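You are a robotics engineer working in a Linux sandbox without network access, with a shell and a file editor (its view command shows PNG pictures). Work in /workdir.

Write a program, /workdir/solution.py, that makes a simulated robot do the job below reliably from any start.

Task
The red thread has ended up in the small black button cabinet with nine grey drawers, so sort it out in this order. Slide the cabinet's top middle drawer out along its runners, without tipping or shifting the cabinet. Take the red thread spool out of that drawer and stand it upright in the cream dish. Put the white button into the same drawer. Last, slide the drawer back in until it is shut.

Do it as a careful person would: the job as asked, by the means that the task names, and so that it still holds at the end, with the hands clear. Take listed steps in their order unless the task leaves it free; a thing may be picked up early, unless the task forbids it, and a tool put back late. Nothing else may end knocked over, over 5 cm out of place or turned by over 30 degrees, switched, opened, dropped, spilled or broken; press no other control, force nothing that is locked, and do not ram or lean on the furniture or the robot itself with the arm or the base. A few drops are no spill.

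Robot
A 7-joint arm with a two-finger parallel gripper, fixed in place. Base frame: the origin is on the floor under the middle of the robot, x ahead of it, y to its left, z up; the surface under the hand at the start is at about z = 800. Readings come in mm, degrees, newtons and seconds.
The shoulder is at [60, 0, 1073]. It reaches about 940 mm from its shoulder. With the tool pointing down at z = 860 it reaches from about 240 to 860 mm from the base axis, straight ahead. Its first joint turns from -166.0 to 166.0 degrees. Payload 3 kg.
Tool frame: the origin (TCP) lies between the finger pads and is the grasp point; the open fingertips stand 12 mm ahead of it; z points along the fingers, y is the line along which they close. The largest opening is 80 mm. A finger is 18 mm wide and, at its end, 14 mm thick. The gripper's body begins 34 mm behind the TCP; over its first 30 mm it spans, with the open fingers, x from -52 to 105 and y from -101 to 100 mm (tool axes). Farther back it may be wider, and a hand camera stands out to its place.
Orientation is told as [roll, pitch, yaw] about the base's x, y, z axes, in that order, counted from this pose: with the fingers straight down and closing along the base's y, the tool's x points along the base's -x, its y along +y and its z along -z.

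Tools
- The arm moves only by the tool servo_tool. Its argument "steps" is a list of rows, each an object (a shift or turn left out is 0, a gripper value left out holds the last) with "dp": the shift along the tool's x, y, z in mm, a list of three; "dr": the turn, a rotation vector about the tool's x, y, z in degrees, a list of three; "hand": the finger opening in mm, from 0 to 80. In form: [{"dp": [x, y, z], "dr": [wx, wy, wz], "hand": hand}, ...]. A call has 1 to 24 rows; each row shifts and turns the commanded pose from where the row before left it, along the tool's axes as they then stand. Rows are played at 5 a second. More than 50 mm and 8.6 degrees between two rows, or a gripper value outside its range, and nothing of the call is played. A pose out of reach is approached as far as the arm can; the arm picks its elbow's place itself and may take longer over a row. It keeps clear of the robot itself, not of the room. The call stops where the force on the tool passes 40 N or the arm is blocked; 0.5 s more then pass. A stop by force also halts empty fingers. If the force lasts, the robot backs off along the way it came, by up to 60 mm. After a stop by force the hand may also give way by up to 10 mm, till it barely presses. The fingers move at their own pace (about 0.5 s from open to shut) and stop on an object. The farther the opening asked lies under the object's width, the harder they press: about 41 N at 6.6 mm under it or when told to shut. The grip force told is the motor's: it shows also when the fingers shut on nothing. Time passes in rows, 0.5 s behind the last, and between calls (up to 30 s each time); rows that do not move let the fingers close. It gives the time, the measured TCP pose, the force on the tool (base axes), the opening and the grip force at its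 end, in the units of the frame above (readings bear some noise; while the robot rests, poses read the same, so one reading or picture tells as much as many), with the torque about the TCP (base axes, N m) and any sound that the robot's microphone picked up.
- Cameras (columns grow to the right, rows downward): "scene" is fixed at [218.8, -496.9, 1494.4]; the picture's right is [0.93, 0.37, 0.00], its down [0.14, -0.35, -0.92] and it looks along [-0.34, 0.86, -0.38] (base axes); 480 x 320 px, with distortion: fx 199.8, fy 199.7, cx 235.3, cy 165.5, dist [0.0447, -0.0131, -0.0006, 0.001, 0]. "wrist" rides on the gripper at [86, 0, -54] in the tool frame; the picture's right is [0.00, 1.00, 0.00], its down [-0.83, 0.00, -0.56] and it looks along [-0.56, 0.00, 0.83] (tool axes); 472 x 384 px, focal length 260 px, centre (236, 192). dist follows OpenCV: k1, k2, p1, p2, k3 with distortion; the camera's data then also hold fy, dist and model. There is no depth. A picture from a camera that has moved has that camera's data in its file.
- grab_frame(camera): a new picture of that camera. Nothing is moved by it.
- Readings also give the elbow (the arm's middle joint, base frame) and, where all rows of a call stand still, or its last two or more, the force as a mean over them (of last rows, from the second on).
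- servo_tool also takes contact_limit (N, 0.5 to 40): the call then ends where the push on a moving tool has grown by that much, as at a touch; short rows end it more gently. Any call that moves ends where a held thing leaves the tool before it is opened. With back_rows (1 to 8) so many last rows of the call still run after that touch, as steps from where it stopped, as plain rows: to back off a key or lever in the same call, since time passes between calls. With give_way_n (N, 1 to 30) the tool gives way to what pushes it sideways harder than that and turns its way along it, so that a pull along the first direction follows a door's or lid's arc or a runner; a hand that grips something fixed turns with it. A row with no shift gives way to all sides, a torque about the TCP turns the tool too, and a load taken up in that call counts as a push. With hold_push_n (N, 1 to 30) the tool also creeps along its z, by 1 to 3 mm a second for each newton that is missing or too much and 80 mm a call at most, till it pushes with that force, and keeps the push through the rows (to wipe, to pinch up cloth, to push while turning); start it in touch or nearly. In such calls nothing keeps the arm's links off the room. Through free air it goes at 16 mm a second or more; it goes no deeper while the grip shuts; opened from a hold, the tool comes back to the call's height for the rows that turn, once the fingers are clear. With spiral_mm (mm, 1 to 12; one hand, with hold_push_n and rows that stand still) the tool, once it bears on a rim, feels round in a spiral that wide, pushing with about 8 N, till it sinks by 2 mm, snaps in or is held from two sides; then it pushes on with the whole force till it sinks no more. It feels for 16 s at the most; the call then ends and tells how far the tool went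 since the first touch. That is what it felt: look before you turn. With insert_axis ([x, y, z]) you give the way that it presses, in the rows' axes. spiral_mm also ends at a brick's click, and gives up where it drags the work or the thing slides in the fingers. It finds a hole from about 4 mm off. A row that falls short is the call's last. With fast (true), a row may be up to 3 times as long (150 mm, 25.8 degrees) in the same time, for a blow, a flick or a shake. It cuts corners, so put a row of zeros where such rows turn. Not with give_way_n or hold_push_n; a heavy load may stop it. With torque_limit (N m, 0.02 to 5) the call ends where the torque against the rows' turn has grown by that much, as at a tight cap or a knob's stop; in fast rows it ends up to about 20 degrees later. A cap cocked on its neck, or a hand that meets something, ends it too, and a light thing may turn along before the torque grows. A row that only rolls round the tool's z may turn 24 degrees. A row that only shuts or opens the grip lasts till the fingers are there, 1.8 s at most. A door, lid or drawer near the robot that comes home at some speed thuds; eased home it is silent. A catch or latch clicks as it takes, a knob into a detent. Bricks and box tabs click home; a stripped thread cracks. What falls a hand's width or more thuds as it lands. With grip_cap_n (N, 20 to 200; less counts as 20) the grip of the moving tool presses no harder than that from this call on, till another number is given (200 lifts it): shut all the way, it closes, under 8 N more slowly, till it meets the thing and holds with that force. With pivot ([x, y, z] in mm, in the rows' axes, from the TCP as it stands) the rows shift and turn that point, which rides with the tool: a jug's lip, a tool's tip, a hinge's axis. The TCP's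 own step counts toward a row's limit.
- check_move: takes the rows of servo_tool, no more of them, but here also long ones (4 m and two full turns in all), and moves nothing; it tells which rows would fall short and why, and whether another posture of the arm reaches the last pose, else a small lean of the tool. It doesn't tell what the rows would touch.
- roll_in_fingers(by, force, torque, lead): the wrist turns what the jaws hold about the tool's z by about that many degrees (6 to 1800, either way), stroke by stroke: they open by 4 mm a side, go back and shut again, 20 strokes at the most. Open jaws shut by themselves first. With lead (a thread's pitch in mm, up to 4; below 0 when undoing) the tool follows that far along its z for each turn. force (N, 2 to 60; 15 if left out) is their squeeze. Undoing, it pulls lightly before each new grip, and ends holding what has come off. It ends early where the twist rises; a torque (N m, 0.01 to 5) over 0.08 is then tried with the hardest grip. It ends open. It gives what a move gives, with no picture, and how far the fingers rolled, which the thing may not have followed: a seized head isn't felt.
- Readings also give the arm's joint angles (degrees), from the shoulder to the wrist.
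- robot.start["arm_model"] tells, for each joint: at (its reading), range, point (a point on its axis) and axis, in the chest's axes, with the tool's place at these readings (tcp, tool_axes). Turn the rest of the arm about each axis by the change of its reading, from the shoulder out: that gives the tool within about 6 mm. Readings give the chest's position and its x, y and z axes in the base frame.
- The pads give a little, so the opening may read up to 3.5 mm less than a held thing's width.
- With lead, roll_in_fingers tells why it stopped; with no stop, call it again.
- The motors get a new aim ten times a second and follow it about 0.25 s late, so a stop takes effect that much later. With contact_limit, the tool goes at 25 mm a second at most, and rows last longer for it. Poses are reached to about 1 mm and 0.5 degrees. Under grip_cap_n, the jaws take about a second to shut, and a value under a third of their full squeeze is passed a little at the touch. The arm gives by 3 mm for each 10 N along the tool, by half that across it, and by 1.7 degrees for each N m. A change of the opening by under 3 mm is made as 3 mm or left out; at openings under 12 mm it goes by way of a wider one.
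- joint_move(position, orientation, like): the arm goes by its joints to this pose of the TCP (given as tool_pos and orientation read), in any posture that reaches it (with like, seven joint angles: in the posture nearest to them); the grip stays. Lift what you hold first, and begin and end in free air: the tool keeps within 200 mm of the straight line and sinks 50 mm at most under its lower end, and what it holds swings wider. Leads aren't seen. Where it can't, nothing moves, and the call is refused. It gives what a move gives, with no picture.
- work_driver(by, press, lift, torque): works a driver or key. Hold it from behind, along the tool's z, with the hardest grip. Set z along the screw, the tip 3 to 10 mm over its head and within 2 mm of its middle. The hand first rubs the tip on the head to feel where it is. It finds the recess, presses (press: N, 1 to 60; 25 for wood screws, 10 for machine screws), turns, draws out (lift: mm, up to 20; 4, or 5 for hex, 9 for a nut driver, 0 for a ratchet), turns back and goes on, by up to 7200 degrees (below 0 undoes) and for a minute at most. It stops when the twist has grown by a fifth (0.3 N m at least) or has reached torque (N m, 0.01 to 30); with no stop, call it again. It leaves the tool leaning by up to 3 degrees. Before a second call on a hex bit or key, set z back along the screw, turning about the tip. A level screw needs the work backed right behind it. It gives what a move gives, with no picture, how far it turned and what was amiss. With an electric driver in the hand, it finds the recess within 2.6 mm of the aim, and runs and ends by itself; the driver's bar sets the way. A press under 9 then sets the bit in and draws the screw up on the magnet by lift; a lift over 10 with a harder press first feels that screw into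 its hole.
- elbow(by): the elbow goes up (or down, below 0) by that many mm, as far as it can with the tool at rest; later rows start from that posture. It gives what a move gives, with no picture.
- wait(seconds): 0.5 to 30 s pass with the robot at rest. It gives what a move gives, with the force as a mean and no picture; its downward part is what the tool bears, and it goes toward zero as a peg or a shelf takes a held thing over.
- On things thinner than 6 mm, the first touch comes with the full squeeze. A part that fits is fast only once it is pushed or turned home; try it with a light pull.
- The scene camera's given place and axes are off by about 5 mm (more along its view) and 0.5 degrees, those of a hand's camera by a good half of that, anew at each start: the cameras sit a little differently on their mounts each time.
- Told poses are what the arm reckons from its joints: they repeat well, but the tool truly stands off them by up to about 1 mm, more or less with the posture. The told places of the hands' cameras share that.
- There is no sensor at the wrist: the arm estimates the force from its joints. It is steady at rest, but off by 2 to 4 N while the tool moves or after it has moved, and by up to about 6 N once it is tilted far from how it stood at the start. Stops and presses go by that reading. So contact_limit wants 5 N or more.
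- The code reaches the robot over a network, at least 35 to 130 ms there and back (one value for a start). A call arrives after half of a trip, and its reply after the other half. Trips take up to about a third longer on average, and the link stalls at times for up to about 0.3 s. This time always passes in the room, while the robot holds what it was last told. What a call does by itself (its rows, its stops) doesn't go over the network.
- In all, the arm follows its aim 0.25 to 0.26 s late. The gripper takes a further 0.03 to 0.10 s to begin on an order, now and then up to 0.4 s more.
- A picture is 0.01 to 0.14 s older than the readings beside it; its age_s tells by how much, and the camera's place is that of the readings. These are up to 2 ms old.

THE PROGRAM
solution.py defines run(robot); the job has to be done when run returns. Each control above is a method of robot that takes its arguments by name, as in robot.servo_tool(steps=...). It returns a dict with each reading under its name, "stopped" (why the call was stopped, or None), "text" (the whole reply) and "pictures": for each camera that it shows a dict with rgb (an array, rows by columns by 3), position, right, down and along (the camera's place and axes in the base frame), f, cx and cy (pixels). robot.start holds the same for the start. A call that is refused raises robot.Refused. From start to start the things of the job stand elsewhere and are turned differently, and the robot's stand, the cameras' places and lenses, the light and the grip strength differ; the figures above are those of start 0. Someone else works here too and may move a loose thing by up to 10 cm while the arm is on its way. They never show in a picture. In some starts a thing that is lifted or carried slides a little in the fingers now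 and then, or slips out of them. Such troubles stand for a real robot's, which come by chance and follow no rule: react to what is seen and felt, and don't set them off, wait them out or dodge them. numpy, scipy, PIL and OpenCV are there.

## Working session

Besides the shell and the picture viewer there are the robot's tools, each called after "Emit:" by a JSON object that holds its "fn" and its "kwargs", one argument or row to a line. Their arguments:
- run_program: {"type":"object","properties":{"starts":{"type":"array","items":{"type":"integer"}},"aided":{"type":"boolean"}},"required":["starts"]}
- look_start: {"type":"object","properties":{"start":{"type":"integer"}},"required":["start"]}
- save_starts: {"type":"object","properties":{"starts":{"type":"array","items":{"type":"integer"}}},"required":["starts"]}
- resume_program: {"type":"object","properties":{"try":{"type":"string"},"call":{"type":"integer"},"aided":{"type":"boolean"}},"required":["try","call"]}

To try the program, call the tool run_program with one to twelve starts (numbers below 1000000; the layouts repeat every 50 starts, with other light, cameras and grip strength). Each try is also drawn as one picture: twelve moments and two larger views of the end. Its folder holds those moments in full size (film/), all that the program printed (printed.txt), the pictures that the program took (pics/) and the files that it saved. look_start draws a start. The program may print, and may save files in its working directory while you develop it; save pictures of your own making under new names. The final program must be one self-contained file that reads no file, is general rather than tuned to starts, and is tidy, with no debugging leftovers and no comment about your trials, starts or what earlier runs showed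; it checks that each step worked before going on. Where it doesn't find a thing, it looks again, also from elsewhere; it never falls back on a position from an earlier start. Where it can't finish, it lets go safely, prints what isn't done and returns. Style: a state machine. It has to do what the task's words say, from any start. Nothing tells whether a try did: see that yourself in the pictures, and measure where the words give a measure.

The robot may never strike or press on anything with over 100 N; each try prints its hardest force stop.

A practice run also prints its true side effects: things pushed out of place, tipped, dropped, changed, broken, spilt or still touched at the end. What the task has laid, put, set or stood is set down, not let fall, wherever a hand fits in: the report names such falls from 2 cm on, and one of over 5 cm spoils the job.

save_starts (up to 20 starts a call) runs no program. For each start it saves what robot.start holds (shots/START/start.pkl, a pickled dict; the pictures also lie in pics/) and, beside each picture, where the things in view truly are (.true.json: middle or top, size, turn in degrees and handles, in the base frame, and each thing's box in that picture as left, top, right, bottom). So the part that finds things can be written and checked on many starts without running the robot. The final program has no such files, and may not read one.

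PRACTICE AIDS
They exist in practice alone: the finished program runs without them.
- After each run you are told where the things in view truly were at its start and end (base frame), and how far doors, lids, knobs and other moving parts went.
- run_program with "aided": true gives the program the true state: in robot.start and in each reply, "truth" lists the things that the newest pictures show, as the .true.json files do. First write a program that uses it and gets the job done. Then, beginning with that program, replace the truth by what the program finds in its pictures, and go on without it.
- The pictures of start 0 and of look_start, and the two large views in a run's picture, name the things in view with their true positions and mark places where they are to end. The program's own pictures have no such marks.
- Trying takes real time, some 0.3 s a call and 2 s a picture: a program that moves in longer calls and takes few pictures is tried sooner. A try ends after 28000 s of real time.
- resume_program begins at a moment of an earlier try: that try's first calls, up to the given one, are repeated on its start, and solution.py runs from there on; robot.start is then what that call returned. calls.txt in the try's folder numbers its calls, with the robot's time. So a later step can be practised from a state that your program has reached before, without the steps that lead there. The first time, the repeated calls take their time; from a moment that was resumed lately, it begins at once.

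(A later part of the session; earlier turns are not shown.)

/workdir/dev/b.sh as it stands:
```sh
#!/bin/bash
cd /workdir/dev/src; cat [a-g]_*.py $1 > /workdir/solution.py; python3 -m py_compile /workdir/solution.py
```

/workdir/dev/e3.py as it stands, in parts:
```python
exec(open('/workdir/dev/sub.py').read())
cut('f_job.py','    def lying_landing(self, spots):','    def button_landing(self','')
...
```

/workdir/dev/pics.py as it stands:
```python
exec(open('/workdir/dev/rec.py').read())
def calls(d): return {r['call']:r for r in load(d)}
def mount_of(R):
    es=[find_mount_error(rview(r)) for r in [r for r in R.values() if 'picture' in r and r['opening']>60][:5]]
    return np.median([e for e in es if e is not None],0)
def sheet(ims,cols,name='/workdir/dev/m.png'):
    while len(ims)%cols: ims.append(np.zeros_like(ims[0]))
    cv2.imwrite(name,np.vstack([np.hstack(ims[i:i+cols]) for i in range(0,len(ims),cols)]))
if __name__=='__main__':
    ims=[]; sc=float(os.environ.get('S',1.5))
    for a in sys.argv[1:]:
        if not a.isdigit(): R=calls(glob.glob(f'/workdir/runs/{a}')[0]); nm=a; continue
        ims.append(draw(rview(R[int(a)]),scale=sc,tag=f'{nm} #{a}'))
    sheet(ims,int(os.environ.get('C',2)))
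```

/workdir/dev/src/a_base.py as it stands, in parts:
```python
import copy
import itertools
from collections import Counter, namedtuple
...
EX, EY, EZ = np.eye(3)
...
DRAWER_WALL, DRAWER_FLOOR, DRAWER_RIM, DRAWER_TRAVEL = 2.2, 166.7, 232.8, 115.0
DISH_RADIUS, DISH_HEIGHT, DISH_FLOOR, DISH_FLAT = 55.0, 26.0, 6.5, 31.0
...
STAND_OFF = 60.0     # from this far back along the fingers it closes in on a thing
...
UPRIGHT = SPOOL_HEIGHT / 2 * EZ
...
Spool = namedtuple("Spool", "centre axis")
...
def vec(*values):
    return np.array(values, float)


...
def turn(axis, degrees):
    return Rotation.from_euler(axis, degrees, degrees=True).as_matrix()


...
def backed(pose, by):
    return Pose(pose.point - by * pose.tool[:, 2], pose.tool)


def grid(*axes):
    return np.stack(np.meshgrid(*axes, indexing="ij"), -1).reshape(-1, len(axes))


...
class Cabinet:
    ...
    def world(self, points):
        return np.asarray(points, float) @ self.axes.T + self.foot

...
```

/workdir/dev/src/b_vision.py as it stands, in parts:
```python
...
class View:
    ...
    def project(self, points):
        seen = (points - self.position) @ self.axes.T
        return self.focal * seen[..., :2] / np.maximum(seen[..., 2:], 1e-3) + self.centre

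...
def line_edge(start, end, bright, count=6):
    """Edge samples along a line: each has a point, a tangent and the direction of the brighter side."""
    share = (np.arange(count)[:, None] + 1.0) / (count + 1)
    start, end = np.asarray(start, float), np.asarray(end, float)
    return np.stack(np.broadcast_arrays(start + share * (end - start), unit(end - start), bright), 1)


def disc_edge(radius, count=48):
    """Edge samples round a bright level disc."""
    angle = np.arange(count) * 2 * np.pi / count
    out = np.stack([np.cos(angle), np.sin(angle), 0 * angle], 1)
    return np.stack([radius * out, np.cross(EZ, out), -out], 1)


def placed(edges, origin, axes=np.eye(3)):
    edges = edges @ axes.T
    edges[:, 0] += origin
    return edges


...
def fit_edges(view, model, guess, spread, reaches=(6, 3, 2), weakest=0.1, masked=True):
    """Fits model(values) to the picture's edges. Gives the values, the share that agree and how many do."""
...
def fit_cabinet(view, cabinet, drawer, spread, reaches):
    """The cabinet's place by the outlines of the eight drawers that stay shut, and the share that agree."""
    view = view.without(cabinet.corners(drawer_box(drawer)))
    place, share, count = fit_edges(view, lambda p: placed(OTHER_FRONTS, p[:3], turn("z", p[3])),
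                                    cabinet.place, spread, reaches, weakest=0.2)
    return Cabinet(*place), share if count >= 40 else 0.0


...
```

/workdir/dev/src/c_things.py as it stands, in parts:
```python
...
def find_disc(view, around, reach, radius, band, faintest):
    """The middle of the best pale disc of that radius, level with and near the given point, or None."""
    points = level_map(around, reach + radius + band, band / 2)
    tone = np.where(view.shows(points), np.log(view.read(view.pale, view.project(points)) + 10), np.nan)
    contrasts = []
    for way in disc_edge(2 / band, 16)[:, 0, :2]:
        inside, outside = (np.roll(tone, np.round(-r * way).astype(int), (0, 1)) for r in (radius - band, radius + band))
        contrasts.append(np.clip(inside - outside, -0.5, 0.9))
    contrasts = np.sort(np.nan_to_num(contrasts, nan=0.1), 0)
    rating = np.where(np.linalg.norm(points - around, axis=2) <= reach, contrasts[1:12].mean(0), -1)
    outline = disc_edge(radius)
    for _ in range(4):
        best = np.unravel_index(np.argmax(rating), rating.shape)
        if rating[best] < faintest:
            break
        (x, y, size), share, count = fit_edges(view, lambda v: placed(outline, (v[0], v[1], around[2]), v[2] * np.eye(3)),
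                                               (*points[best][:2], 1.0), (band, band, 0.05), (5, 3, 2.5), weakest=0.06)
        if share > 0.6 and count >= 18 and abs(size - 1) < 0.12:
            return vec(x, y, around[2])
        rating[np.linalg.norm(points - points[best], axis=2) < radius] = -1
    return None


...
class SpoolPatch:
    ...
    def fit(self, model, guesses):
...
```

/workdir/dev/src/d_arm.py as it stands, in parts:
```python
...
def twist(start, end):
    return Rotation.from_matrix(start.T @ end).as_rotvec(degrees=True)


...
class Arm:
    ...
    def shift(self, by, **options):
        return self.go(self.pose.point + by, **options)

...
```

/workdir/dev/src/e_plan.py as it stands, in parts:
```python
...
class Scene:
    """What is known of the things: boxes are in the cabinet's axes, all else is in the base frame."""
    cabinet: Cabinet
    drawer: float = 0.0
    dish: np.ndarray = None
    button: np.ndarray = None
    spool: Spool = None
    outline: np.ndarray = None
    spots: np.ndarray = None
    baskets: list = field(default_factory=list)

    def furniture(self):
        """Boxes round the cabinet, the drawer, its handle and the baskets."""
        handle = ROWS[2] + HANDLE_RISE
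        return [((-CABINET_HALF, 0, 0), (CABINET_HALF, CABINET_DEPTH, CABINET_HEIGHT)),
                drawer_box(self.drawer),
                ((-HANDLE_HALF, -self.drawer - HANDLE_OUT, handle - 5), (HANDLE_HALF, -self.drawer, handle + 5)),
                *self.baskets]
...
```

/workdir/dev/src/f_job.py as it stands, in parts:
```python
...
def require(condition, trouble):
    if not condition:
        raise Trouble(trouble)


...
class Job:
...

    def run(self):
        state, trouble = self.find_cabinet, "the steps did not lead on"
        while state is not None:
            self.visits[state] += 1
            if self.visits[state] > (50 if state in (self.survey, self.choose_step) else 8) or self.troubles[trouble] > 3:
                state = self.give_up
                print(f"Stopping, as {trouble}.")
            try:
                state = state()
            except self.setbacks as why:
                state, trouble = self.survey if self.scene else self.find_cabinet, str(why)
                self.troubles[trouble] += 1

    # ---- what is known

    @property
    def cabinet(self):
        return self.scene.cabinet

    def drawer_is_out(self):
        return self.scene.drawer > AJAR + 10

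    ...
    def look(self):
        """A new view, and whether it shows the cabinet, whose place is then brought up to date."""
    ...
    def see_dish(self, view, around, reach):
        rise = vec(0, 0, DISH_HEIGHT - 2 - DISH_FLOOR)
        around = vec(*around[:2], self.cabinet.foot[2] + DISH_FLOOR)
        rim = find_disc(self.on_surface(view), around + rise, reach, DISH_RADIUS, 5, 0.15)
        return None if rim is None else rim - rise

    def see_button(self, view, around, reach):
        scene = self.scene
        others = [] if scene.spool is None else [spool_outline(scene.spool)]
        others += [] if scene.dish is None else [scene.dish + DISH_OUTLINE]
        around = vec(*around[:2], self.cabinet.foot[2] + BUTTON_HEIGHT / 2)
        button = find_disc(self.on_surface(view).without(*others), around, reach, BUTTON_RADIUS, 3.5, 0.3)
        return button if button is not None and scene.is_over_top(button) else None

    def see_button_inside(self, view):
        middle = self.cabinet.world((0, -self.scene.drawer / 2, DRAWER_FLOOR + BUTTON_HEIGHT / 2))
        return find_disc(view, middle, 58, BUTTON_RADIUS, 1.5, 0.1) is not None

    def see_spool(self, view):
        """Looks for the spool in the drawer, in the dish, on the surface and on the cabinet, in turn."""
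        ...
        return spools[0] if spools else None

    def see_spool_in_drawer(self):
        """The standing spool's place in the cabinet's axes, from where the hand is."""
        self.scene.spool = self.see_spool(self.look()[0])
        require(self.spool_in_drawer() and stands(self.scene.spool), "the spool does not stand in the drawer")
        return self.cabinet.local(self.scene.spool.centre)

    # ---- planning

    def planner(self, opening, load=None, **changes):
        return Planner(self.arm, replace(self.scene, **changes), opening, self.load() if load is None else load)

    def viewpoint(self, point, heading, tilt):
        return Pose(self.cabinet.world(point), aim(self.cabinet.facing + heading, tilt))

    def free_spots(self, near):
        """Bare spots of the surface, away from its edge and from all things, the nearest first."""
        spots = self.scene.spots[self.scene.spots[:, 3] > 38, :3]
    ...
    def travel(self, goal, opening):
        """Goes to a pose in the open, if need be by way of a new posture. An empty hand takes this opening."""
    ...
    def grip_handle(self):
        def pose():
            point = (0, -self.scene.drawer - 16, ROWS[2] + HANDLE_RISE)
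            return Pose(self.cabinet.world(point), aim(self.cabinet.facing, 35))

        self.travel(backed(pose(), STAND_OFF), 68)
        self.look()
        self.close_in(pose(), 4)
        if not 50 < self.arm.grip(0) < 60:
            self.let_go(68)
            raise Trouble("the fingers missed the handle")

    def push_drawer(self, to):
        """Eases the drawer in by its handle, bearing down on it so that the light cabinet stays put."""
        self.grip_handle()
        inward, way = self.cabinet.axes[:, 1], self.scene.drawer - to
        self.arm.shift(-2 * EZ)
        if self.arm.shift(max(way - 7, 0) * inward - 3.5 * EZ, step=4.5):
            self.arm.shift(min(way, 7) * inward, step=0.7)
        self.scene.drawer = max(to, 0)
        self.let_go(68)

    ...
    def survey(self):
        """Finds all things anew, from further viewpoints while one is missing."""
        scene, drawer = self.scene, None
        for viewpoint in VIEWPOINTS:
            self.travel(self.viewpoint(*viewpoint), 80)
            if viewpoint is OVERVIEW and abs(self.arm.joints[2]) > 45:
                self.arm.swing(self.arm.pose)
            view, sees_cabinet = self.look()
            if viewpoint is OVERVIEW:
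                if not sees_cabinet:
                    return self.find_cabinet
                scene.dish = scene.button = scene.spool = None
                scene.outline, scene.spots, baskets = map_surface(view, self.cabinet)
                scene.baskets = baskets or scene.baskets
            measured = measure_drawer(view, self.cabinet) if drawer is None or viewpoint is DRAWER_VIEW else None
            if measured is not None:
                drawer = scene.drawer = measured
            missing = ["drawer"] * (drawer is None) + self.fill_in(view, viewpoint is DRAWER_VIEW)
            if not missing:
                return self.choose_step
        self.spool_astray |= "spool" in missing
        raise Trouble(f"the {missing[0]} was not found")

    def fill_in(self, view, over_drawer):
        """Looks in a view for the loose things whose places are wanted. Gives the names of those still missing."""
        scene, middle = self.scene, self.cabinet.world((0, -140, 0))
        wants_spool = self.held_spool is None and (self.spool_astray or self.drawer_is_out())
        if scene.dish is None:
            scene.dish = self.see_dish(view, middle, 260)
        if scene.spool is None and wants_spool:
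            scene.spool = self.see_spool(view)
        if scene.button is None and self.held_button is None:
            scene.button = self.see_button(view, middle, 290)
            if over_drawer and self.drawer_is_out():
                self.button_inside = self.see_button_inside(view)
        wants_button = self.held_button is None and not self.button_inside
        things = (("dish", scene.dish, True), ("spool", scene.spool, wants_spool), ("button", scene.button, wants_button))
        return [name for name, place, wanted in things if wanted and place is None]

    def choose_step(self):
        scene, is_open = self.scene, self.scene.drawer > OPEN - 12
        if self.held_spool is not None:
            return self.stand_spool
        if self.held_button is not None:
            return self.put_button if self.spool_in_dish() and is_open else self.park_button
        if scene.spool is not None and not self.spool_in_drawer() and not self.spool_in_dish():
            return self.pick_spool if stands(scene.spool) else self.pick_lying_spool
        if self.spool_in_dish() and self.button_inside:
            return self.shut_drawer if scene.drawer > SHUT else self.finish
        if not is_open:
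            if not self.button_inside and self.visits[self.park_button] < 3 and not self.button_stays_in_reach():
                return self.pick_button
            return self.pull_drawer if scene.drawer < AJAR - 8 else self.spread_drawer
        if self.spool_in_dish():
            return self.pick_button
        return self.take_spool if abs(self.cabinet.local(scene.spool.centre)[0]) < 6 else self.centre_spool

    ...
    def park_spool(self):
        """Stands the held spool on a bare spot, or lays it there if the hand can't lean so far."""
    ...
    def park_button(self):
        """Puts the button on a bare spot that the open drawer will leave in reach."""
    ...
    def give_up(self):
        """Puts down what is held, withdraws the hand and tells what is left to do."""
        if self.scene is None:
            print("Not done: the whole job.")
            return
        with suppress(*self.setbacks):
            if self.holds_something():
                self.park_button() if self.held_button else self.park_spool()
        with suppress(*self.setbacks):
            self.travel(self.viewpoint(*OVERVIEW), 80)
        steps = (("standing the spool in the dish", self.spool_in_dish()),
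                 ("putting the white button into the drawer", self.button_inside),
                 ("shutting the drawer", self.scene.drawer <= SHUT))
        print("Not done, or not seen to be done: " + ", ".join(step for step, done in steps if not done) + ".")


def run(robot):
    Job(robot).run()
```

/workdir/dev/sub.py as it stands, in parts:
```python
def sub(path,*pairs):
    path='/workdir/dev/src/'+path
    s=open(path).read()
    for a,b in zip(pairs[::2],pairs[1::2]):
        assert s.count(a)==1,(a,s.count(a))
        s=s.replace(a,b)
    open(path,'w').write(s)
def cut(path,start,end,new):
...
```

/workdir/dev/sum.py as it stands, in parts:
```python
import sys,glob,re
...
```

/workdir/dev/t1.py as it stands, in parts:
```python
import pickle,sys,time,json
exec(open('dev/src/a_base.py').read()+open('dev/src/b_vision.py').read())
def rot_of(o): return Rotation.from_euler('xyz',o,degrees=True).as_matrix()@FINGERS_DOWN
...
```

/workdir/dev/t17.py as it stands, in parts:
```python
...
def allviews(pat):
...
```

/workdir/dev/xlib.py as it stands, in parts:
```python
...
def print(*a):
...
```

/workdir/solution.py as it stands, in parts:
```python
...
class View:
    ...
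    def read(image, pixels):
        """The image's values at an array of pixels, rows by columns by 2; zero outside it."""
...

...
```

Emit:
{"fn": "run_program", "kwargs": {
  "starts": [38,46,47],
  "aided": true
}}

```text
start 38: the program ran to its end; ended at 184 s after 125 calls; force stops 0; side effects: none; picture: runs/024_start38/film.png
truly, at the start (base frame, mm): top centre drawer of the button cabinet middle [280.0, 768.0, 987.0], slid to 0.0 (shut 0.0, open 115.0); button dish top [341.0, 532.0, 806.0], turned 179.0 degrees; button middle [149.0, 512.0, 802.0], turned 104.0 degrees; top left drawer of the button cabinet middle [181.0, 768.0, 987.0], slid to 0.0 (shut 0.0, open 115.0)
truly, at the end (base frame, mm): top centre drawer of the button cabinet middle [282.0, 769.0, 987.0], slid to 0.0 (shut 0.0, open 115.0); thread spool middle [340.0, 531.0, 828.0], turned 137.0 degrees; button dish top [341.0, 532.0, 806.0], turned 179.0 degrees; top left drawer of the button cabinet middle [183.0, 771.0, 987.0], slid to 0.0 (shut 0.0, open 115.0); top right drawer of the button cabinet middle [380.0, 767.0, 987.0], slid to 0.0 (shut 0.0, open 115.0); button dish middle [341.0, 532.0, 813.0], turned 179.0 degrees; middle centre drawer of the button cabinet middle [282.0, 769.0, 908.0], slid to 0.0 (shut 0.0, open 115.0); button cabinet middle [282.0, 776.0, 920.0], turned -91.0 degrees; middle left drawer of the button cabinet middle [183.0, 771.0, 908.0], slid to 0.0 (shut 0.0, open 115.0); middle right drawer of the button cabinet middle [380.0, 767.0, 908.0], slid to 0.0 (shut 0.0, open 115.0); bottom centre drawer of the button cabinet middle [282.0, 769.0, 830.0], slid to 0.0 (shut 0.0, open 115.0); button middle [500.0, 470.0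, 802.0], turned -90.0 degrees; bottom left drawer of the button cabinet middle [183.0, 771.0, 830.0], slid to 0.0 (shut 0.0, open 115.0); bottom right drawer of the button cabinet middle [380.0, 767.0, 830.0], slid to 0.0 (shut 0.0, open 115.0)
truly, parts that move: top centre drawer of the button cabinet slides from 0 (shut) to 115 (open) mm: 0 at the start, 0 to 108.9 on the way, 0 at the end; top left drawer of the button cabinet slides from 0 (shut) to 115 (open) mm: 0 at the start, 0 to 0 on the way, 0 at the end; top right drawer of the button cabinet slides from 0 (shut) to 115 (open) mm: 0 at the start, 0 to 0 on the way, 0 at the end; middle centre drawer of the button cabinet slides from 0 (shut) to 115 (open) mm: 0 at the start, 0 to 0 on the way, 0 at the end; middle right drawer of the button cabinet slides from 0 (shut) to 115 (open) mm: 0 at the start, 0 to 0 on the way, 0 at the end; middle left drawer of the button cabinet slides from 0 (shut) to 115 (open) mm: 0 at the start, 0 to 0 on the way, 0 at the end; bottom centre drawer of the button cabinet slides from 0 (shut) to 115 (open) mm: 0 at the start, 0 to 0 on the way, 0 at the end; bottom right drawer of the button cabinet slides from 0 (shut) to 115 (open) mm: 0 at the start, 0 to 0 on the way, 0 at the end
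Done: the spool stands in the dish, the white button is in the drawer, and the drawer is shut.

start 46: the program ran to its end; ended at 192 s after 144 calls; force stops 0; side effects: red spool tipped; picture: runs/024_start46/film.png
truly, at the start (base frame, mm): top centre drawer of the button cabinet middle [230.0, 668.0, 987.0], slid to 0.0 (shut 0.0, open 115.0); button dish top [184.0, 367.0, 806.0], turned -62.0 degrees; button middle [211.0, 462.0, 802.0], turned -174.0 degrees; top left drawer of the button cabinet middle [131.0, 668.0, 987.0], slid to 0.0 (shut 0.0, open 115.0); top right drawer of the button cabinet middle [329.0, 668.0, 987.0], slid to 0.0 (shut 0.0, open 115.0); middle left drawer of the button cabinet middle [131.0, 668.0, 908.0], slid to 0.0 (shut 0.0, open 115.0)
truly, at the end (base frame, mm): top centre drawer of the button cabinet middle [231.0, 669.0, 987.0], slid to 0.0 (shut 0.0, open 115.0); thread spool middle [177.0, 359.0, 828.0], turned -38.0 degrees; button dish top [184.0, 367.0, 806.0], turned -62.0 degrees; top right drawer of the button cabinet middle [329.0, 669.0, 987.0], slid to 0.0 (shut 0.0, open 115.0); button middle [450.0, 370.0, 802.0], turned -90.0 degrees; middle right drawer of the button cabinet middle [329.0, 669.0, 908.0], slid to 0.0 (shut 0.0, open 115.0); button dish middle [184.0, 367.0, 813.0], turned -62.0 degrees; middle centre drawer of the button cabinet middle [231.0, 669.0, 908.0], slid to 0.0 (shut 0.0, open 115.0); button cabinet middle [231.0, 676.0, 920.0], turned -90.0 degrees; crochet square middle [525.0, 540.0, 810.0], its own corners [[461.0, 596.0, 810.0], [469.0, 475.0, 810.0], [590.0, 484.0, 810.0], [581.0, 604.0, 810.0]], 100% lying open; top left drawer of the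 button cabinet middle [132.0, 669.0, 987.0], slid to 0.0 (shut 0.0, open 115.0); basket for finished work middle [600.0, 540.0, 865.0], turned 0.0 degrees; bottom right drawer of the button cabinet middle [329.0, 669.0, 830.0], slid to 0.0 (shut 0.0, open 115.0); middle left drawer of the button cabinet middle [132.0, 669.0, 908.0], slid to 0.0 (shut 0.0, open 115.0); bottom centre drawer of the button cabinet middle [231.0, 669.0, 830.0], slid to 0.0 (shut 0.0, open 115.0); bottom left drawer of the button cabinet middle [132.0, 669.0, 830.0], slid to 0.0 (shut 0.0, open 115.0)
truly, parts that move: top centre drawer of the button cabinet slides from 0 (shut) to 115 (open) mm: 0 at the start, 0 to 110.4 on the way, 0 at the end; top left drawer of the button cabinet slides from 0 (shut) to 115 (open) mm: 0 at the start, 0 to 0 on the way, 0 at the end; top right drawer of the button cabinet slides from 0 (shut) to 115 (open) mm: 0 at the start, 0 to 0 on the way, 0 at the end; middle left drawer of the button cabinet slides from 0 (shut) to 115 (open) mm: 0 at the start, 0 to 0 on the way, 0 at the end; middle centre drawer of the button cabinet slides from 0 (shut) to 115 (open) mm: 0 at the start, 0 to 0 on the way, 0 at the end; middle right drawer of the button cabinet slides from 0 (shut) to 115 (open) mm: 0 at the start, 0 to 0 on the way, 0 at the end; bottom centre drawer of the button cabinet slides from 0 (shut) to 115 (open) mm: 0 at the start, 0 to 0 on the way, 0 at the end; bottom right drawer of the button cabinet slides from 0 (shut) to 115 (open) mm: 0 at the start, 0 to 0 on the way, 0 at the end
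Done: the spool stands in the dish, the white button is in the drawer, and the drawer is shut.

start 47: the program ran to its end; ended at 191 s after 131 calls; force stops 0; side effects: none; picture: runs/024_start47/film.png
truly, at the start (base frame, mm): top centre drawer of the button cabinet middle [230.0, 718.0, 987.0], slid to 0.0 (shut 0.0, open 115.0); button dish top [260.0, 468.0, 806.0], turned 145.0 degrees
truly, at the end (base frame, mm): top centre drawer of the button cabinet middle [233.0, 719.0, 987.0], slid to 0.0 (shut 0.0, open 115.0); thread spool middle [262.0, 468.0, 828.0], turned 99.0 degrees; button dish top [260.0, 468.0, 806.0], turned 145.0 degrees; top left drawer of the button cabinet middle [134.0, 718.0, 987.0], slid to 0.0 (shut 0.0, open 115.0); top right drawer of the button cabinet middle [331.0, 719.0, 987.0], slid to 0.0 (shut 0.0, open 115.0); button dish middle [260.0, 468.0, 813.0], turned 145.0 degrees; middle centre drawer of the button cabinet middle [233.0, 719.0, 908.0], slid to 0.0 (shut 0.0, open 115.0); button cabinet middle [233.0, 726.0, 920.0], turned -90.0 degrees; middle left drawer of the button cabinet middle [134.0, 718.0, 908.0], slid to 0.0 (shut 0.0, open 115.0); middle right drawer of the button cabinet middle [331.0, 719.0, 908.0], slid to 0.0 (shut 0.0, open 115.0); bottom centre drawer of the button cabinet middle [233.0, 719.0, 830.0], slid to 0.0 (shut 0.0, open 115.0); button middle [450.0, 420.0, 802.0], turned -90.0 degrees; bottom left drawer of the button cabinet middle [134.0, 718.0, 830.0], slid to 0.0 (shut 0.0, open 115.0); bottom right drawer of the button cabinet middle [331.0, 719.0, 830.0], slid to 0.0 (shut 0.0, open 115.0)
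truly, parts that move: top centre drawer of the button cabinet slides from 0 (shut) to 115 (open) mm: 0 at the start, 0 to 108.4 on the way, 0 at the end; top right drawer of the button cabinet slides from 0 (shut) to 115 (open) mm: 0 at the start, 0 to 0 on the way, 0 at the end; top left drawer of the button cabinet slides from 0 (shut) to 115 (open) mm: 0 at the start, 0 to 0 on the way, 0 at the end; middle centre drawer of the button cabinet slides from 0 (shut) to 115 (open) mm: 0 at the start, 0 to 0 on the way, 0 at the end; middle right drawer of the button cabinet slides from 0 (shut) to 115 (open) mm: 0 at the start, 0 to 0 on the way, 0 at the end; middle left drawer of the button cabinet slides from 0 (shut) to 115 (open) mm: 0 at the start, 0 to 0 on the way, 0 at the end; bottom centre drawer of the button cabinet slides from 0 (shut) to 115 (open) mm: 0 at the start, 0 to 0 on the way, 0 at the end; bottom right drawer of the button cabinet slides from 0 (shut) to 115 (open) mm: 0 at the start, 0 to 0 on the way, 0 at the end
Done: the spool stands in the dish, the white button is in the drawer, and the drawer is shut.
```

```bash
cd /workdir; python3 dev/sum.py 023; python3 dev/sum.py 024; grep picture runs/024_start46/log.txt | grep -o "#[0-9]* \|spool\[[^]]*\]t[0-9]*" | tr '\n' ' '; echo; grep picture runs/024_start38/log.txt | grep -o "#[0-9]* \|spool\[[^]]*\]t[0-9]*" | tr '\n' ' '
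```

```text
023_start38 find . pull spread . takeS standS <<'sabotage')>> . pickS <<'the spool has moved')>> . pickB putB . shut [#86 heard: thud] .
023_start42 find . pickB parkB . pull spread . takeS standS <<'sabotage')>> . pickB putB . shut .
023_start44 find . pickB parkB . pull spread . takeS standS <<'sabotage')>> . pickB putB . shut .
024_start38 find . pull spread . takeS standS . pick_lyingS standS parkS . pick_lyingS standS . pickB putB . shut .
024_start46 find . pickB parkB . pull spread . takeS standS . pick_lyingS standS . pickB putB . shut .
024_start47 find . pull spread . takeS standS . pick_lyingS standS parkS . pick_lyingS standS <<'the dish has moved')>> . standS . pickB putB . shut [#126 heard: thud] .
#1  #3  #5  spool[230, 645, 988]t0 #7  #27  spool[230, 645, 988]t0 #29  #37  #45  spool[230, 550, 988]t0 #47  spool[230, 550, 988]t0 #57  spool[214, 367, 876]t39 #68  spool[192, 364, 821]t90 #70  spool[192, 364, 821]t90 #78  spool[133, 385, 859]t179 #89  spool[177, 359, 828]t180 #91  #93  spool[177, 359, 828]t180 #95  spool[177, 359, 828]t180 #98  spool[177, 359, 828]t180 #119  spool[177, 359, 828]t180 #121  #123  spool[177, 359, 828]t180 #125  spool[177, 359, 828]t180 #127  #138  spool[177, 359, 828]t180 #140  #142  spool[177, 359, 828]t180 #144  spool[177, 359, 828]t180 
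#1  #3  #5  spool[280, 745, 988]t0 #7  #15  #23  spool[280, 655, 988]t0 #25  spool[280, 655, 988]t0 #34  spool[326, 495, 875]t39 #44  spool[330, 528, 821]t90 #47  spool[330, 528, 821]t90 #66  spool[268, 453, 814]t90 #69  spool[268, 453, 814]t90 #77  spool[335, 489, 869]t0 #88  spool[340, 531, 828]t0 #90  #110  spool[340, 531, 828]t0 #112  #114  #125  spool[340, 531, 828]t0 
```

```bash
cd /workdir; sed -n '/SABOTAGE/,/STATE pick_button/p' runs/023_start38/log.txt | grep -v servo | cut -c1-260; C=3 S=1 python3 dev/pics.py 024_start46 89 98 024_start38 88 023_start38 $(sed -n '/SABOTAGE/,/STATE pick_button/p' runs/023_start38/log.txt | grep picture | grep -o "#[0-9]*" | tr -d '#' | head -3)
```

```text
SABOTAGE
TROUBLE stand_spool Trouble('sabotage')
STATE survey
  #47 picture d=109.1 spool[365, 522, 828]t0 button[149, 512, 802] button[280, 692, 968] dish[341, 532, 813] cab[282, 775, 920]y-91.0t0 button[500, 470, 802]
  SEEN cab [280.5, 695.8, 799.4, -1.1] d 109.91 dish [340.6, 531.8, 805.9] [63.2, -162.8, 6.5] button [148.0, 513.1, 801.4] [-129.0, -185.2, 2.0] spool [364.4, 522.5, 827.4] [0.0, 0.0, 1.0] baskets [[[188.0, -157.0, -22.0], [372.0, 137.0, 135.0]]]
STATE pick_spool
  #50 picture d=109.1 spool[335, 530, 828]t0 dish[341, 532, 813] button[500, 470, 802] cab[282, 775, 920]y-91.0t0
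TROUBLE pick_spool Trouble('the spool has moved')
STATE survey
  #54 picture d=109.1 spool[335, 530, 828]t0 button[149, 512, 802] button[280, 692, 968] dish[341, 532, 813] cab[282, 775, 920]y-91.0t0 button[500, 470, 802]
  SEEN cab [280.5, 695.8, 799.9, -1.1] d 109.98 dish [340.3, 531.9, 806.4] [62.9, -162.7, 6.5] button [148.0, 513.1, 801.9] [-128.9, -185.1, 2.0] spool [334.6, 530.5, 827.9] [0.0, 0.0, 1.0] baskets [[[188.0, -157.0, -22.0], [372.0, 177.0, 135.0]]]
STATE pick_button
```

View /workdir/dev/m.png

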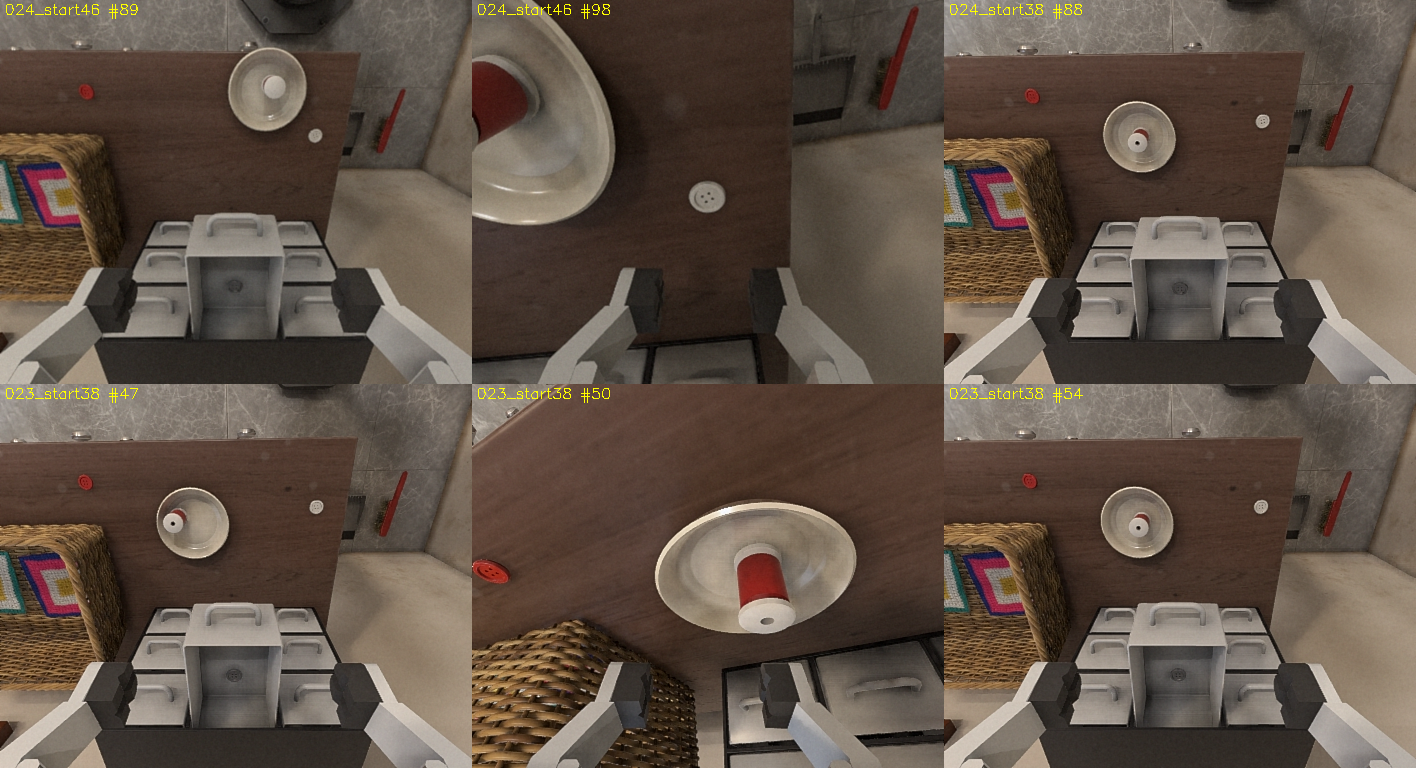

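```bash
cd /workdir; for d in 020_start21 020_start30 023_start38 024_start47 020_start26 024_start38; do echo == $d; sed -n '/STATE shut_drawer/,$p' runs/$d/log.txt | cut -c1-130 | grep -v "SEEN\|STATE" | sed -n '2p;5,8p'; done; python3 -m pyflakes solution.py 2>&1 | head
```

```text
== 020_start21
  #86 picture d=107.5 dish[401, 442, 813] cab[330, 726, 920]y-90.0t0
  #89 servo 118.1 [329.2, 522.9, 1004.2] [0, -35, 90] F [0.3, 0.7, 1.7] op 54.7 q [56, 4, 8, 133, 53, 18, -74] 
  #90 servo 118.8 [329.3, 522.8, 1004.2] [0, -35, 90] F [-0.5, 0.4, 6.6] op 54.7 q [56, 4, 8, 133, 53, 18, -74] 
  #91 servo 124.0 [329.9, 624.7, 1003.9] [0, -35, 90] F [0.3, -1.5, 9.4] op 54.7 q [64, 17, 4, 116, 42, 18, -60] 
  #92 servo 126.8 [330.0, 631.5, 1003.9] [0, -35, 90] F [0.8, -3.8, 11.0] op 54.7 q [64, 18, 4, 115, 41, 18, -59]  heard: thud
== 020_start30
  #87 picture d=109.6 dish[237, 434, 813] cab[231, 725, 920]y-90.0t0
  #90 servo 117.2 [229.9, 519.0, 1002.4] [0, -35, 90] F [2.6, -0.3, 2.4] op 54.9 q [51, -2, 25, 142, 56, 10, -66] 
  #91 servo 117.9 [229.9, 519.0, 1002.3] [0, -35, 90] F [1.8, -0.4, 6.8] op 54.9 q [51, -2, 25, 142, 57, 10, -66] 
  #92 servo 123.3 [230.5, 622.9, 1001.8] [0, -35, 90] F [0.4, -4.2, 7.2] op 54.9 q [58, 13, 19, 126, 29, 8, -42] 
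  #93 servo 126.0 [230.7, 629.2, 1001.7] [0, -36, 90] F [0.0, -7.6, 9.5] op 54.6 q [59, 14, 18, 125, 28, 8, -41]  heard: thud
== 023_start38
  #80 picture d=109.1 dish[341, 532, 813] cab[282, 775, 920]y-91.0t0 button[500, 470, 802]
  #83 servo 116.3 [276.6, 570.5, 1004.2] [0, -35, 88] F [1.3, -2.3, 1.1] op 54.8 q [58, 7, 14, 131, 43, 12, -57] 
  #84 servo 117.1 [276.6, 570.5, 1004.2] [0, -35, 88] F [0.2, -1.7, 4.0] op 54.8 q [58, 7, 14, 131, 44, 12, -58] 
  #85 servo 122.6 [278.8, 675.1, 1003.9] [0, -35, 89] F [-1.9, -4.3, 8.1] op 54.8 q [68, 21, 5, 112, 30, 15, -43] 
  #86 servo 125.3 [279.4, 681.8, 1003.6] [0, -35, 89] F [0.6, -5.4, 7.5] op 54.8 q [69, 22, 5, 110, 30, 15, -42]  heard: thud
== 024_start47
  #120 picture d=108.4 dish[260, 468, 813] cab[232, 725, 920]y-90.0t0
  #123 servo 176.1 [233.5, 520.0, 1004.1] [0, -35, 90] F [-0.4, -3.0, 0.1] op 54.9 q [94, -2, -18, 142, 51, 10, -63] 
  #124 servo 177.0 [233.4, 520.0, 1004.1] [0, -35, 90] F [-1.3, -2.7, 2.5] op 54.9 q [94, -2, -18, 142, 52, 10, -63] 
  #125 servo 182.4 [232.7, 621.9, 1003.9] [0, -35, 90] F [-4.0, -3.4, 10.1] op 54.9 q [93, 13, -16, 124, 49, 14, -57] 
  #126 servo 185.1 [233.3, 629.4, 1003.8] [0, -35, 90] F [-3.6, -7.4, 10.3] op 54.9 q [93, 14, -16, 122, 49, 14, -56]  heard: thud
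== 020_start26
  #82 picture d=108.5 spool[432, 566, 828]t0 dish[431, 564, 813] cab[330, 776, 920]y-90.0t0 button[550, 470, 802]
  #85 servo 115.8 [332.7, 571.0, 1004.1] [0, -35, 90] F [0.9, -0.1, -0.2] op 55.1 q [29, 12, 37, 127, 34, 14, -58] 
  #86 servo 116.6 [332.7, 570.9, 1004.1] [0, -35, 90] F [1.1, -0.4, 2.6] op 55.1 q [29, 12, 37, 127, 34, 14, -58] 
  #87 servo 122.0 [332.2, 674.5, 1003.7] [0, -35, 90] F [-3.2, -2.7, 6.5] op 55.1 q [46, 26, 24, 108, 15, 16, -39] 
  #88 servo 124.8 [332.7, 682.5, 1003.5] [0, -35, 90] F [-2.2, -2.2, 4.9] op 55.1 q [47, 27, 23, 106, 14, 17, -38] 
== 024_start38
  #114 picture d=108.9 dish[341, 532, 813] cab[282, 775, 920]y-91.0t0 button[500, 470, 802]
  #117 servo 168.8 [276.8, 570.9, 1004.9] [0, -35, 89] F [1.2, -2.1, 2.3] op 55.1 q [49, 7, 23, 132, 39, 11, -54] 
  #118 servo 169.6 [276.8, 570.9, 1004.9] [0, -35, 89] F [-0.8, -1.2, 4.4] op 55.1 q [48, 7, 24, 132, 39, 11, -55] 
  #119 servo 175.1 [279.0, 675.1, 1004.2] [0, -35, 89] F [-0.8, -5.6, 8.6] op 55.1 q [61, 22, 12, 112, 22, 14, -37] 
  #120 servo 177.7 [279.5, 681.7, 1004.0] [0, -35, 89] F [-1.4, -7.2, 7.1] op 55.1 q [62, 22, 12, 111, 21, 14, -36] 
python3.13: No module named pyflakes
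```

```bash
cd /workdir; dev/b.sh; awk 'length>120{print FILENAME":"FNR": "length": "$0}' dev/src/[a-f]_*.py; python3 - <<'EOF'
import ast,re
src=open('/workdir/solution.py').read()
t=ast.parse(src)
names=set()
for n in t.body:
    if isinstance(n,(ast.FunctionDef,ast.ClassDef)):
        names.add(n.name)
        if isinstance(n,ast.ClassDef):
            for m in n.body:
                if isinstance(m,ast.FunctionDef): names.add(m.name)
    elif isinstance(n,ast.Assign):
        for x in ast.walk(n.targets[0]):
            if isinstance(x,ast.Name): names.add(x.id)
    elif isinstance(n,(ast.Import,ast.ImportFrom)):
        for a in n.names: names.add(a.asname or a.name)
print([n for n in names if len(re.findall(r'\b'+n+r'\b',src))<2])
print(len(src.splitlines()))
EOF
```

```text
dev/src/b_vision.py:126: 121:         metal.append((np.vstack([grid((9.5,), (10.2,), (-4, 1, 6)), grid((-6, 0, 6), (10.2,), (-5.2,))]) + out) * mirror)
dev/src/c_things.py:15: 122:         sides = [line_edge((s * inner, wall, DRAWER_RIM), (s * inner, min(out, 45), DRAWER_RIM), s * EX) for s in (-1, 1)]
dev/src/c_things.py:36: 121:         inside, outside = (np.roll(tone, np.round(-r * way).astype(int), (0, 1)) for r in (radius - band, radius + band))
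dev/src/c_things.py:45: 122:         (x, y, size), share, count = fit_edges(view, lambda v: placed(outline, (v[0], v[1], around[2]), v[2] * np.eye(3)),
dev/src/c_things.py:131: 124:         lying = patch.fit(lambda v: Spool(vec(v[0], v[1], z), turn("z", 5 * v[2])[:, 0]), grid((x,), (y,), range(0, 36, 3)))
dev/src/c_things.py:132: 121:         standing = patch.fit(lambda v: Spool(vec(*v, floor.middle[2]) + UPRIGHT, EZ), vec(x, y) + grid(offsets, offsets))
dev/src/c_things.py:147: 126:     red, green, blue = np.log(cv2.GaussianBlur(view.read(view.rgb, view.project(points)), (0, 0), 1.2) + 6).transpose(2, 0, 1)
dev/src/c_things.py:155: 130:     outline = cv2.convexHull(points[patches == np.argmax(np.bincount(patches[before & (patches > 0)]))][:, :2].astype(np.float32))
dev/src/c_things.py:157: 122:     wicker = cv2.morphologyEx((seen & (yellow > 0.17) & (light < 0.3)).astype(np.uint8), cv2.MORPH_CLOSE, np.ones((7, 7)))
dev/src/d_arm.py:39: 121:             miss = np.concatenate([(goal.point - pose.point) / 300, np.radians(pose.tool @ twist(pose.tool, goal.tool))])
dev/src/d_arm.py:49: 129:         aside, back, radii = vec((0, 0, 52), (45, 0, 56), (82, 0, 56), (90, 60, 38), (90, 120, 38), (0, 220, 62), (0, 300, 62)).T
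dev/src/e_plan.py:18: 129: DISH_OUTLINE = np.vstack([disc_edge(DISH_RADIUS + 2)[:, 0] + DISH_HEIGHT * EZ, disc_edge(DISH_FLAT + 5)[:, 0]]) - DISH_FLOOR * EZ
dev/src/f_job.py:60: 122:             if self.visits[state] > (50 if state in (self.survey, self.choose_step) else 8) or self.troubles[trouble] > 3:
dev/src/f_job.py:337: 122:         things = (("dish", scene.dish, True), ("spool", scene.spool, wants_spool), ("button", scene.button, wants_button))
[]
1286
```

```bash
cd /workdir; cat > dev/e4.py <<'EOF'
exec(open('/workdir/dev/sub.py').read())
sub('a_base.py','import copy\n','''"""Opens the top middle drawer, stands the red spool in the dish, puts the white button in and shuts the drawer.

All things are found with the hand camera. The job is a state machine (class Job): after each step it surveys
the scene and chooses the next step by what it sees, so a step that went wrong is simply met again.
"""
import copy
''')
sub('b_vision.py','''        metal.append((np.vstack([grid((9.5,), (10.2,), (-4, 1, 6)), grid((-6, 0, 6), (10.2,), (-5.2,))]) + out) * mirror)
''','''        beside = np.vstack([grid((9.5,), (10.2,), (-4, 1, 6)), grid((-6, 0, 6), (10.2,), (-5.2,))])
        metal.append((beside + out) * mirror)
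''')
sub('c_things.py','''        sides = [line_edge((s * inner, wall, DRAWER_RIM), (s * inner, min(out, 45), DRAWER_RIM), s * EX) for s in (-1, 1)]
''','''        sides = [line_edge((s * inner, wall, DRAWER_RIM), (s * inner, min(out, 45), DRAWER_RIM), s * EX)
                 for s in (-1, 1)]
''','''        inside, outside = (np.roll(tone, np.round(-r * way).astype(int), (0, 1)) for r in (radius - band, radius + band))
''','''        inside, outside = (np.roll(tone, np.round(-(radius + d) * way).astype(int), (0, 1)) for d in (-band, band))
''','''    outline = disc_edge(radius)
    for _ in range(4):''','''
    def outline(values):
        return placed(disc_edge(radius * values[2]), (*values[:2], around[2]))

    for _ in range(4):''','''        (x, y, size), share, count = fit_edges(view, lambda v: placed(outline, (v[0], v[1], around[2]), v[2] * np.eye(3)),
                                               (*points[best][:2], 1.0), (band, band, 0.05), (5, 3, 2.5), weakest=0.06)
''','''        (x, y, size), share, count = fit_edges(view, outline, (*points[best][:2], 1.0), (band, band, 0.05),
                                               (5, 3, 2.5), weakest=0.06)
''','''        lying = patch.fit(lambda v: Spool(vec(v[0], v[1], z), turn("z", 5 * v[2])[:, 0]), grid((x,), (y,), range(0, 36, 3)))
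        standing = patch.fit(lambda v: Spool(vec(*v, floor.middle[2]) + UPRIGHT, EZ), vec(x, y) + grid(offsets, offsets))
''','''        lying = patch.fit(lambda v: Spool(vec(v[0], v[1], z), turn("z", 5 * v[2])[:, 0]),
                          grid((x,), (y,), range(0, 36, 3)))
        standing = patch.fit(lambda v: Spool(vec(*v, floor.middle[2]) + UPRIGHT, EZ),
                             vec(x, y) + grid(offsets, offsets))
''','''    red, green, blue = np.log(cv2.GaussianBlur(view.read(view.rgb, view.project(points)), (0, 0), 1.2) + 6).transpose(2, 0, 1)
''','''    colours = cv2.GaussianBlur(view.read(view.rgb, view.project(points)), (0, 0), 1.2)
    red, green, blue = np.log(colours + 6).transpose(2, 0, 1)
''','''    outline = cv2.convexHull(points[patches == np.argmax(np.bincount(patches[before & (patches > 0)]))][:, :2].astype(np.float32))
''','''    top = np.argmax(np.bincount(patches[before & (patches > 0)], minlength=1))
    outline = cv2.convexHull(points[patches == top][:, :2].astype(np.float32))
''','''    wicker = cv2.morphologyEx((seen & (yellow > 0.17) & (light < 0.3)).astype(np.uint8), cv2.MORPH_CLOSE, np.ones((7, 7)))
''','''    wicker = (seen & (yellow > 0.17) & (light < 0.3)).astype(np.uint8)
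    wicker = cv2.morphologyEx(wicker, cv2.MORPH_CLOSE, np.ones((7, 7)))
''')
sub('d_arm.py','''            miss = np.concatenate([(goal.point - pose.point) / 300, np.radians(pose.tool @ twist(pose.tool, goal.tool))])
''','''            spin = np.radians(pose.tool @ twist(pose.tool, goal.tool))
            miss = np.concatenate([(goal.point - pose.point) / 300, spin])
''','''        aside, back, radii = vec((0, 0, 52), (45, 0, 56), (82, 0, 56), (90, 60, 38), (90, 120, 38), (0, 220, 62), (0, 300, 62)).T
''','''        aside, back, radii = vec((0, 45, 82, 90, 90, 0, 0), (0, 0, 0, 60, 120, 220, 300), (52, 56, 56, 38, 38, 62, 62))
''')
sub('e_plan.py','''DISH_OUTLINE = np.vstack([disc_edge(DISH_RADIUS + 2)[:, 0] + DISH_HEIGHT * EZ, disc_edge(DISH_FLAT + 5)[:, 0]]) - DISH_FLOOR * EZ
''','''DISH_OUTLINE = np.vstack([disc_edge(DISH_RADIUS + 2)[:, 0] + (DISH_HEIGHT - DISH_FLOOR) * EZ,
                          disc_edge(DISH_FLAT + 5)[:, 0] - DISH_FLOOR * EZ])
''','''    spots: np.ndarray = None
''','''    spots: np.ndarray = field(default_factory=lambda: np.zeros((0, 4)))
''')
cut('f_job.py','    def run(self):','    # ---- what is known','''    def run(self):
        state = self.find_cabinet
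        while state is not None:
            self.visits[state] += 1
            if self.visits[state] > (50 if state in (self.survey, self.choose_step) else 8):
                print("Stopping, as the steps do not lead on.")
                state = self.give_up
            try:
                state = state()
            except self.setbacks as why:
                state = self.after_trouble(str(why))

    def after_trouble(self, trouble):
        """The next state after a step that did not work: a new look at things, unless this keeps happening."""
        self.troubles[trouble] += 1
        if self.troubles[trouble] > 3:
            print(f"Stopping, as {trouble}.")
            return self.give_up
        return self.survey if self.scene else self.find_cabinet

''')
cut('f_job.py','    def fill_in(self, view','    def choose_step','')
sub('f_job.py','''    # ---- planning

    def planner(''','''    def see_missing_things(self, view, over_drawer):
        """Looks in a view for the loose things whose places are wanted. Gives the names of those still missing."""
        scene, middle = self.scene, self.cabinet.world((0, -140, 0))
        wants_spool = self.held_spool is None and (self.spool_astray or self.drawer_is_out())
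        if scene.dish is None:
            scene.dish = self.see_dish(view, middle, 260)
        if scene.spool is None and wants_spool:
            scene.spool = self.see_spool(view)
        if scene.button is None and self.held_button is None:
            scene.button = self.see_button(view, middle, 290)
            if over_drawer and self.drawer_is_out() and self.visits[self.pick_button]:
                self.button_inside = self.see_button_inside(view)
        wanted = {"dish": True, "spool": wants_spool, "button": self.held_button is None and not self.button_inside}
        return [name for name in wanted if wanted[name] and getattr(scene, name) is None]

    # ---- planning

    def planner(''','self.fill_in(view','self.see_missing_things(view',
'''        self.travel(backed(pose(), STAND_OFF), 68)
        self.look()
''','''        self.travel(backed(pose(), STAND_OFF), 68)
        require(self.look()[1], "the cabinet was not seen in its place")
''','self.arm.shift(min(way, 7) * inward, step=0.7)','self.arm.shift(min(way, 7) * inward, step=0.35)',
'''                self.park_button() if self.held_button else self.park_spool()
''','''                put_down = self.park_spool if self.held_button is None else self.park_button
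                put_down()
''')
EOF
python3 dev/e4.py; dev/b.sh; awk 'length>120{print FILENAME":"FNR": "length": "$0}' dev/src/[a-f]_*.py
cat > dev/t33.py <<'EOF'
__name__='x'
exec(open('/workdir/dev/t17.py').read())
sh=[]
for d,r,v,T in allviews('0[12][0-4]_*'):
    if r['state'] in('pull_drawer','shut_drawer','make_room') and 'cab' in T and 'd' in T:
        c,s=fit_cabinet(v,T['cab'],T['d'],(8,8,4,3),(6,4,2)); sh.append((round(s,2),d,r['call'],r['state']))
sh.sort(); print(len(sh),sh[:6])
EOF
python3 dev/t33.py
```

```text
Traceback (most recent call last):
  File "/workdir/dev/t33.py", line 5, in <module>
    if r['state'] in('pull_drawer','shut_drawer','make_room') and 'cab' in T and 'd' in T:
       ~^^^^^^^^^
KeyError: 'state'
```

```bash
cd /workdir; sed -i "s/r\['state'\]/r.get('state')/g" dev/t33.py; python3 dev/t33.py; dev/b.sh hooks.py
```

```text
98 [(np.float64(0.86), '014_start19', 6, 'pull_drawer'), (np.float64(0.89), '014_start11', 28, 'pull_drawer'), (np.float64(0.9), '020_start28', 27, 'pull_drawer'), (np.float64(0.91), '013_start4', 6, 'pull_drawer'), (np.float64(0.91), '013_start9', 6, 'pull_drawer'), (np.float64(0.91), '014_start18', 7, 'pull_drawer')]
```

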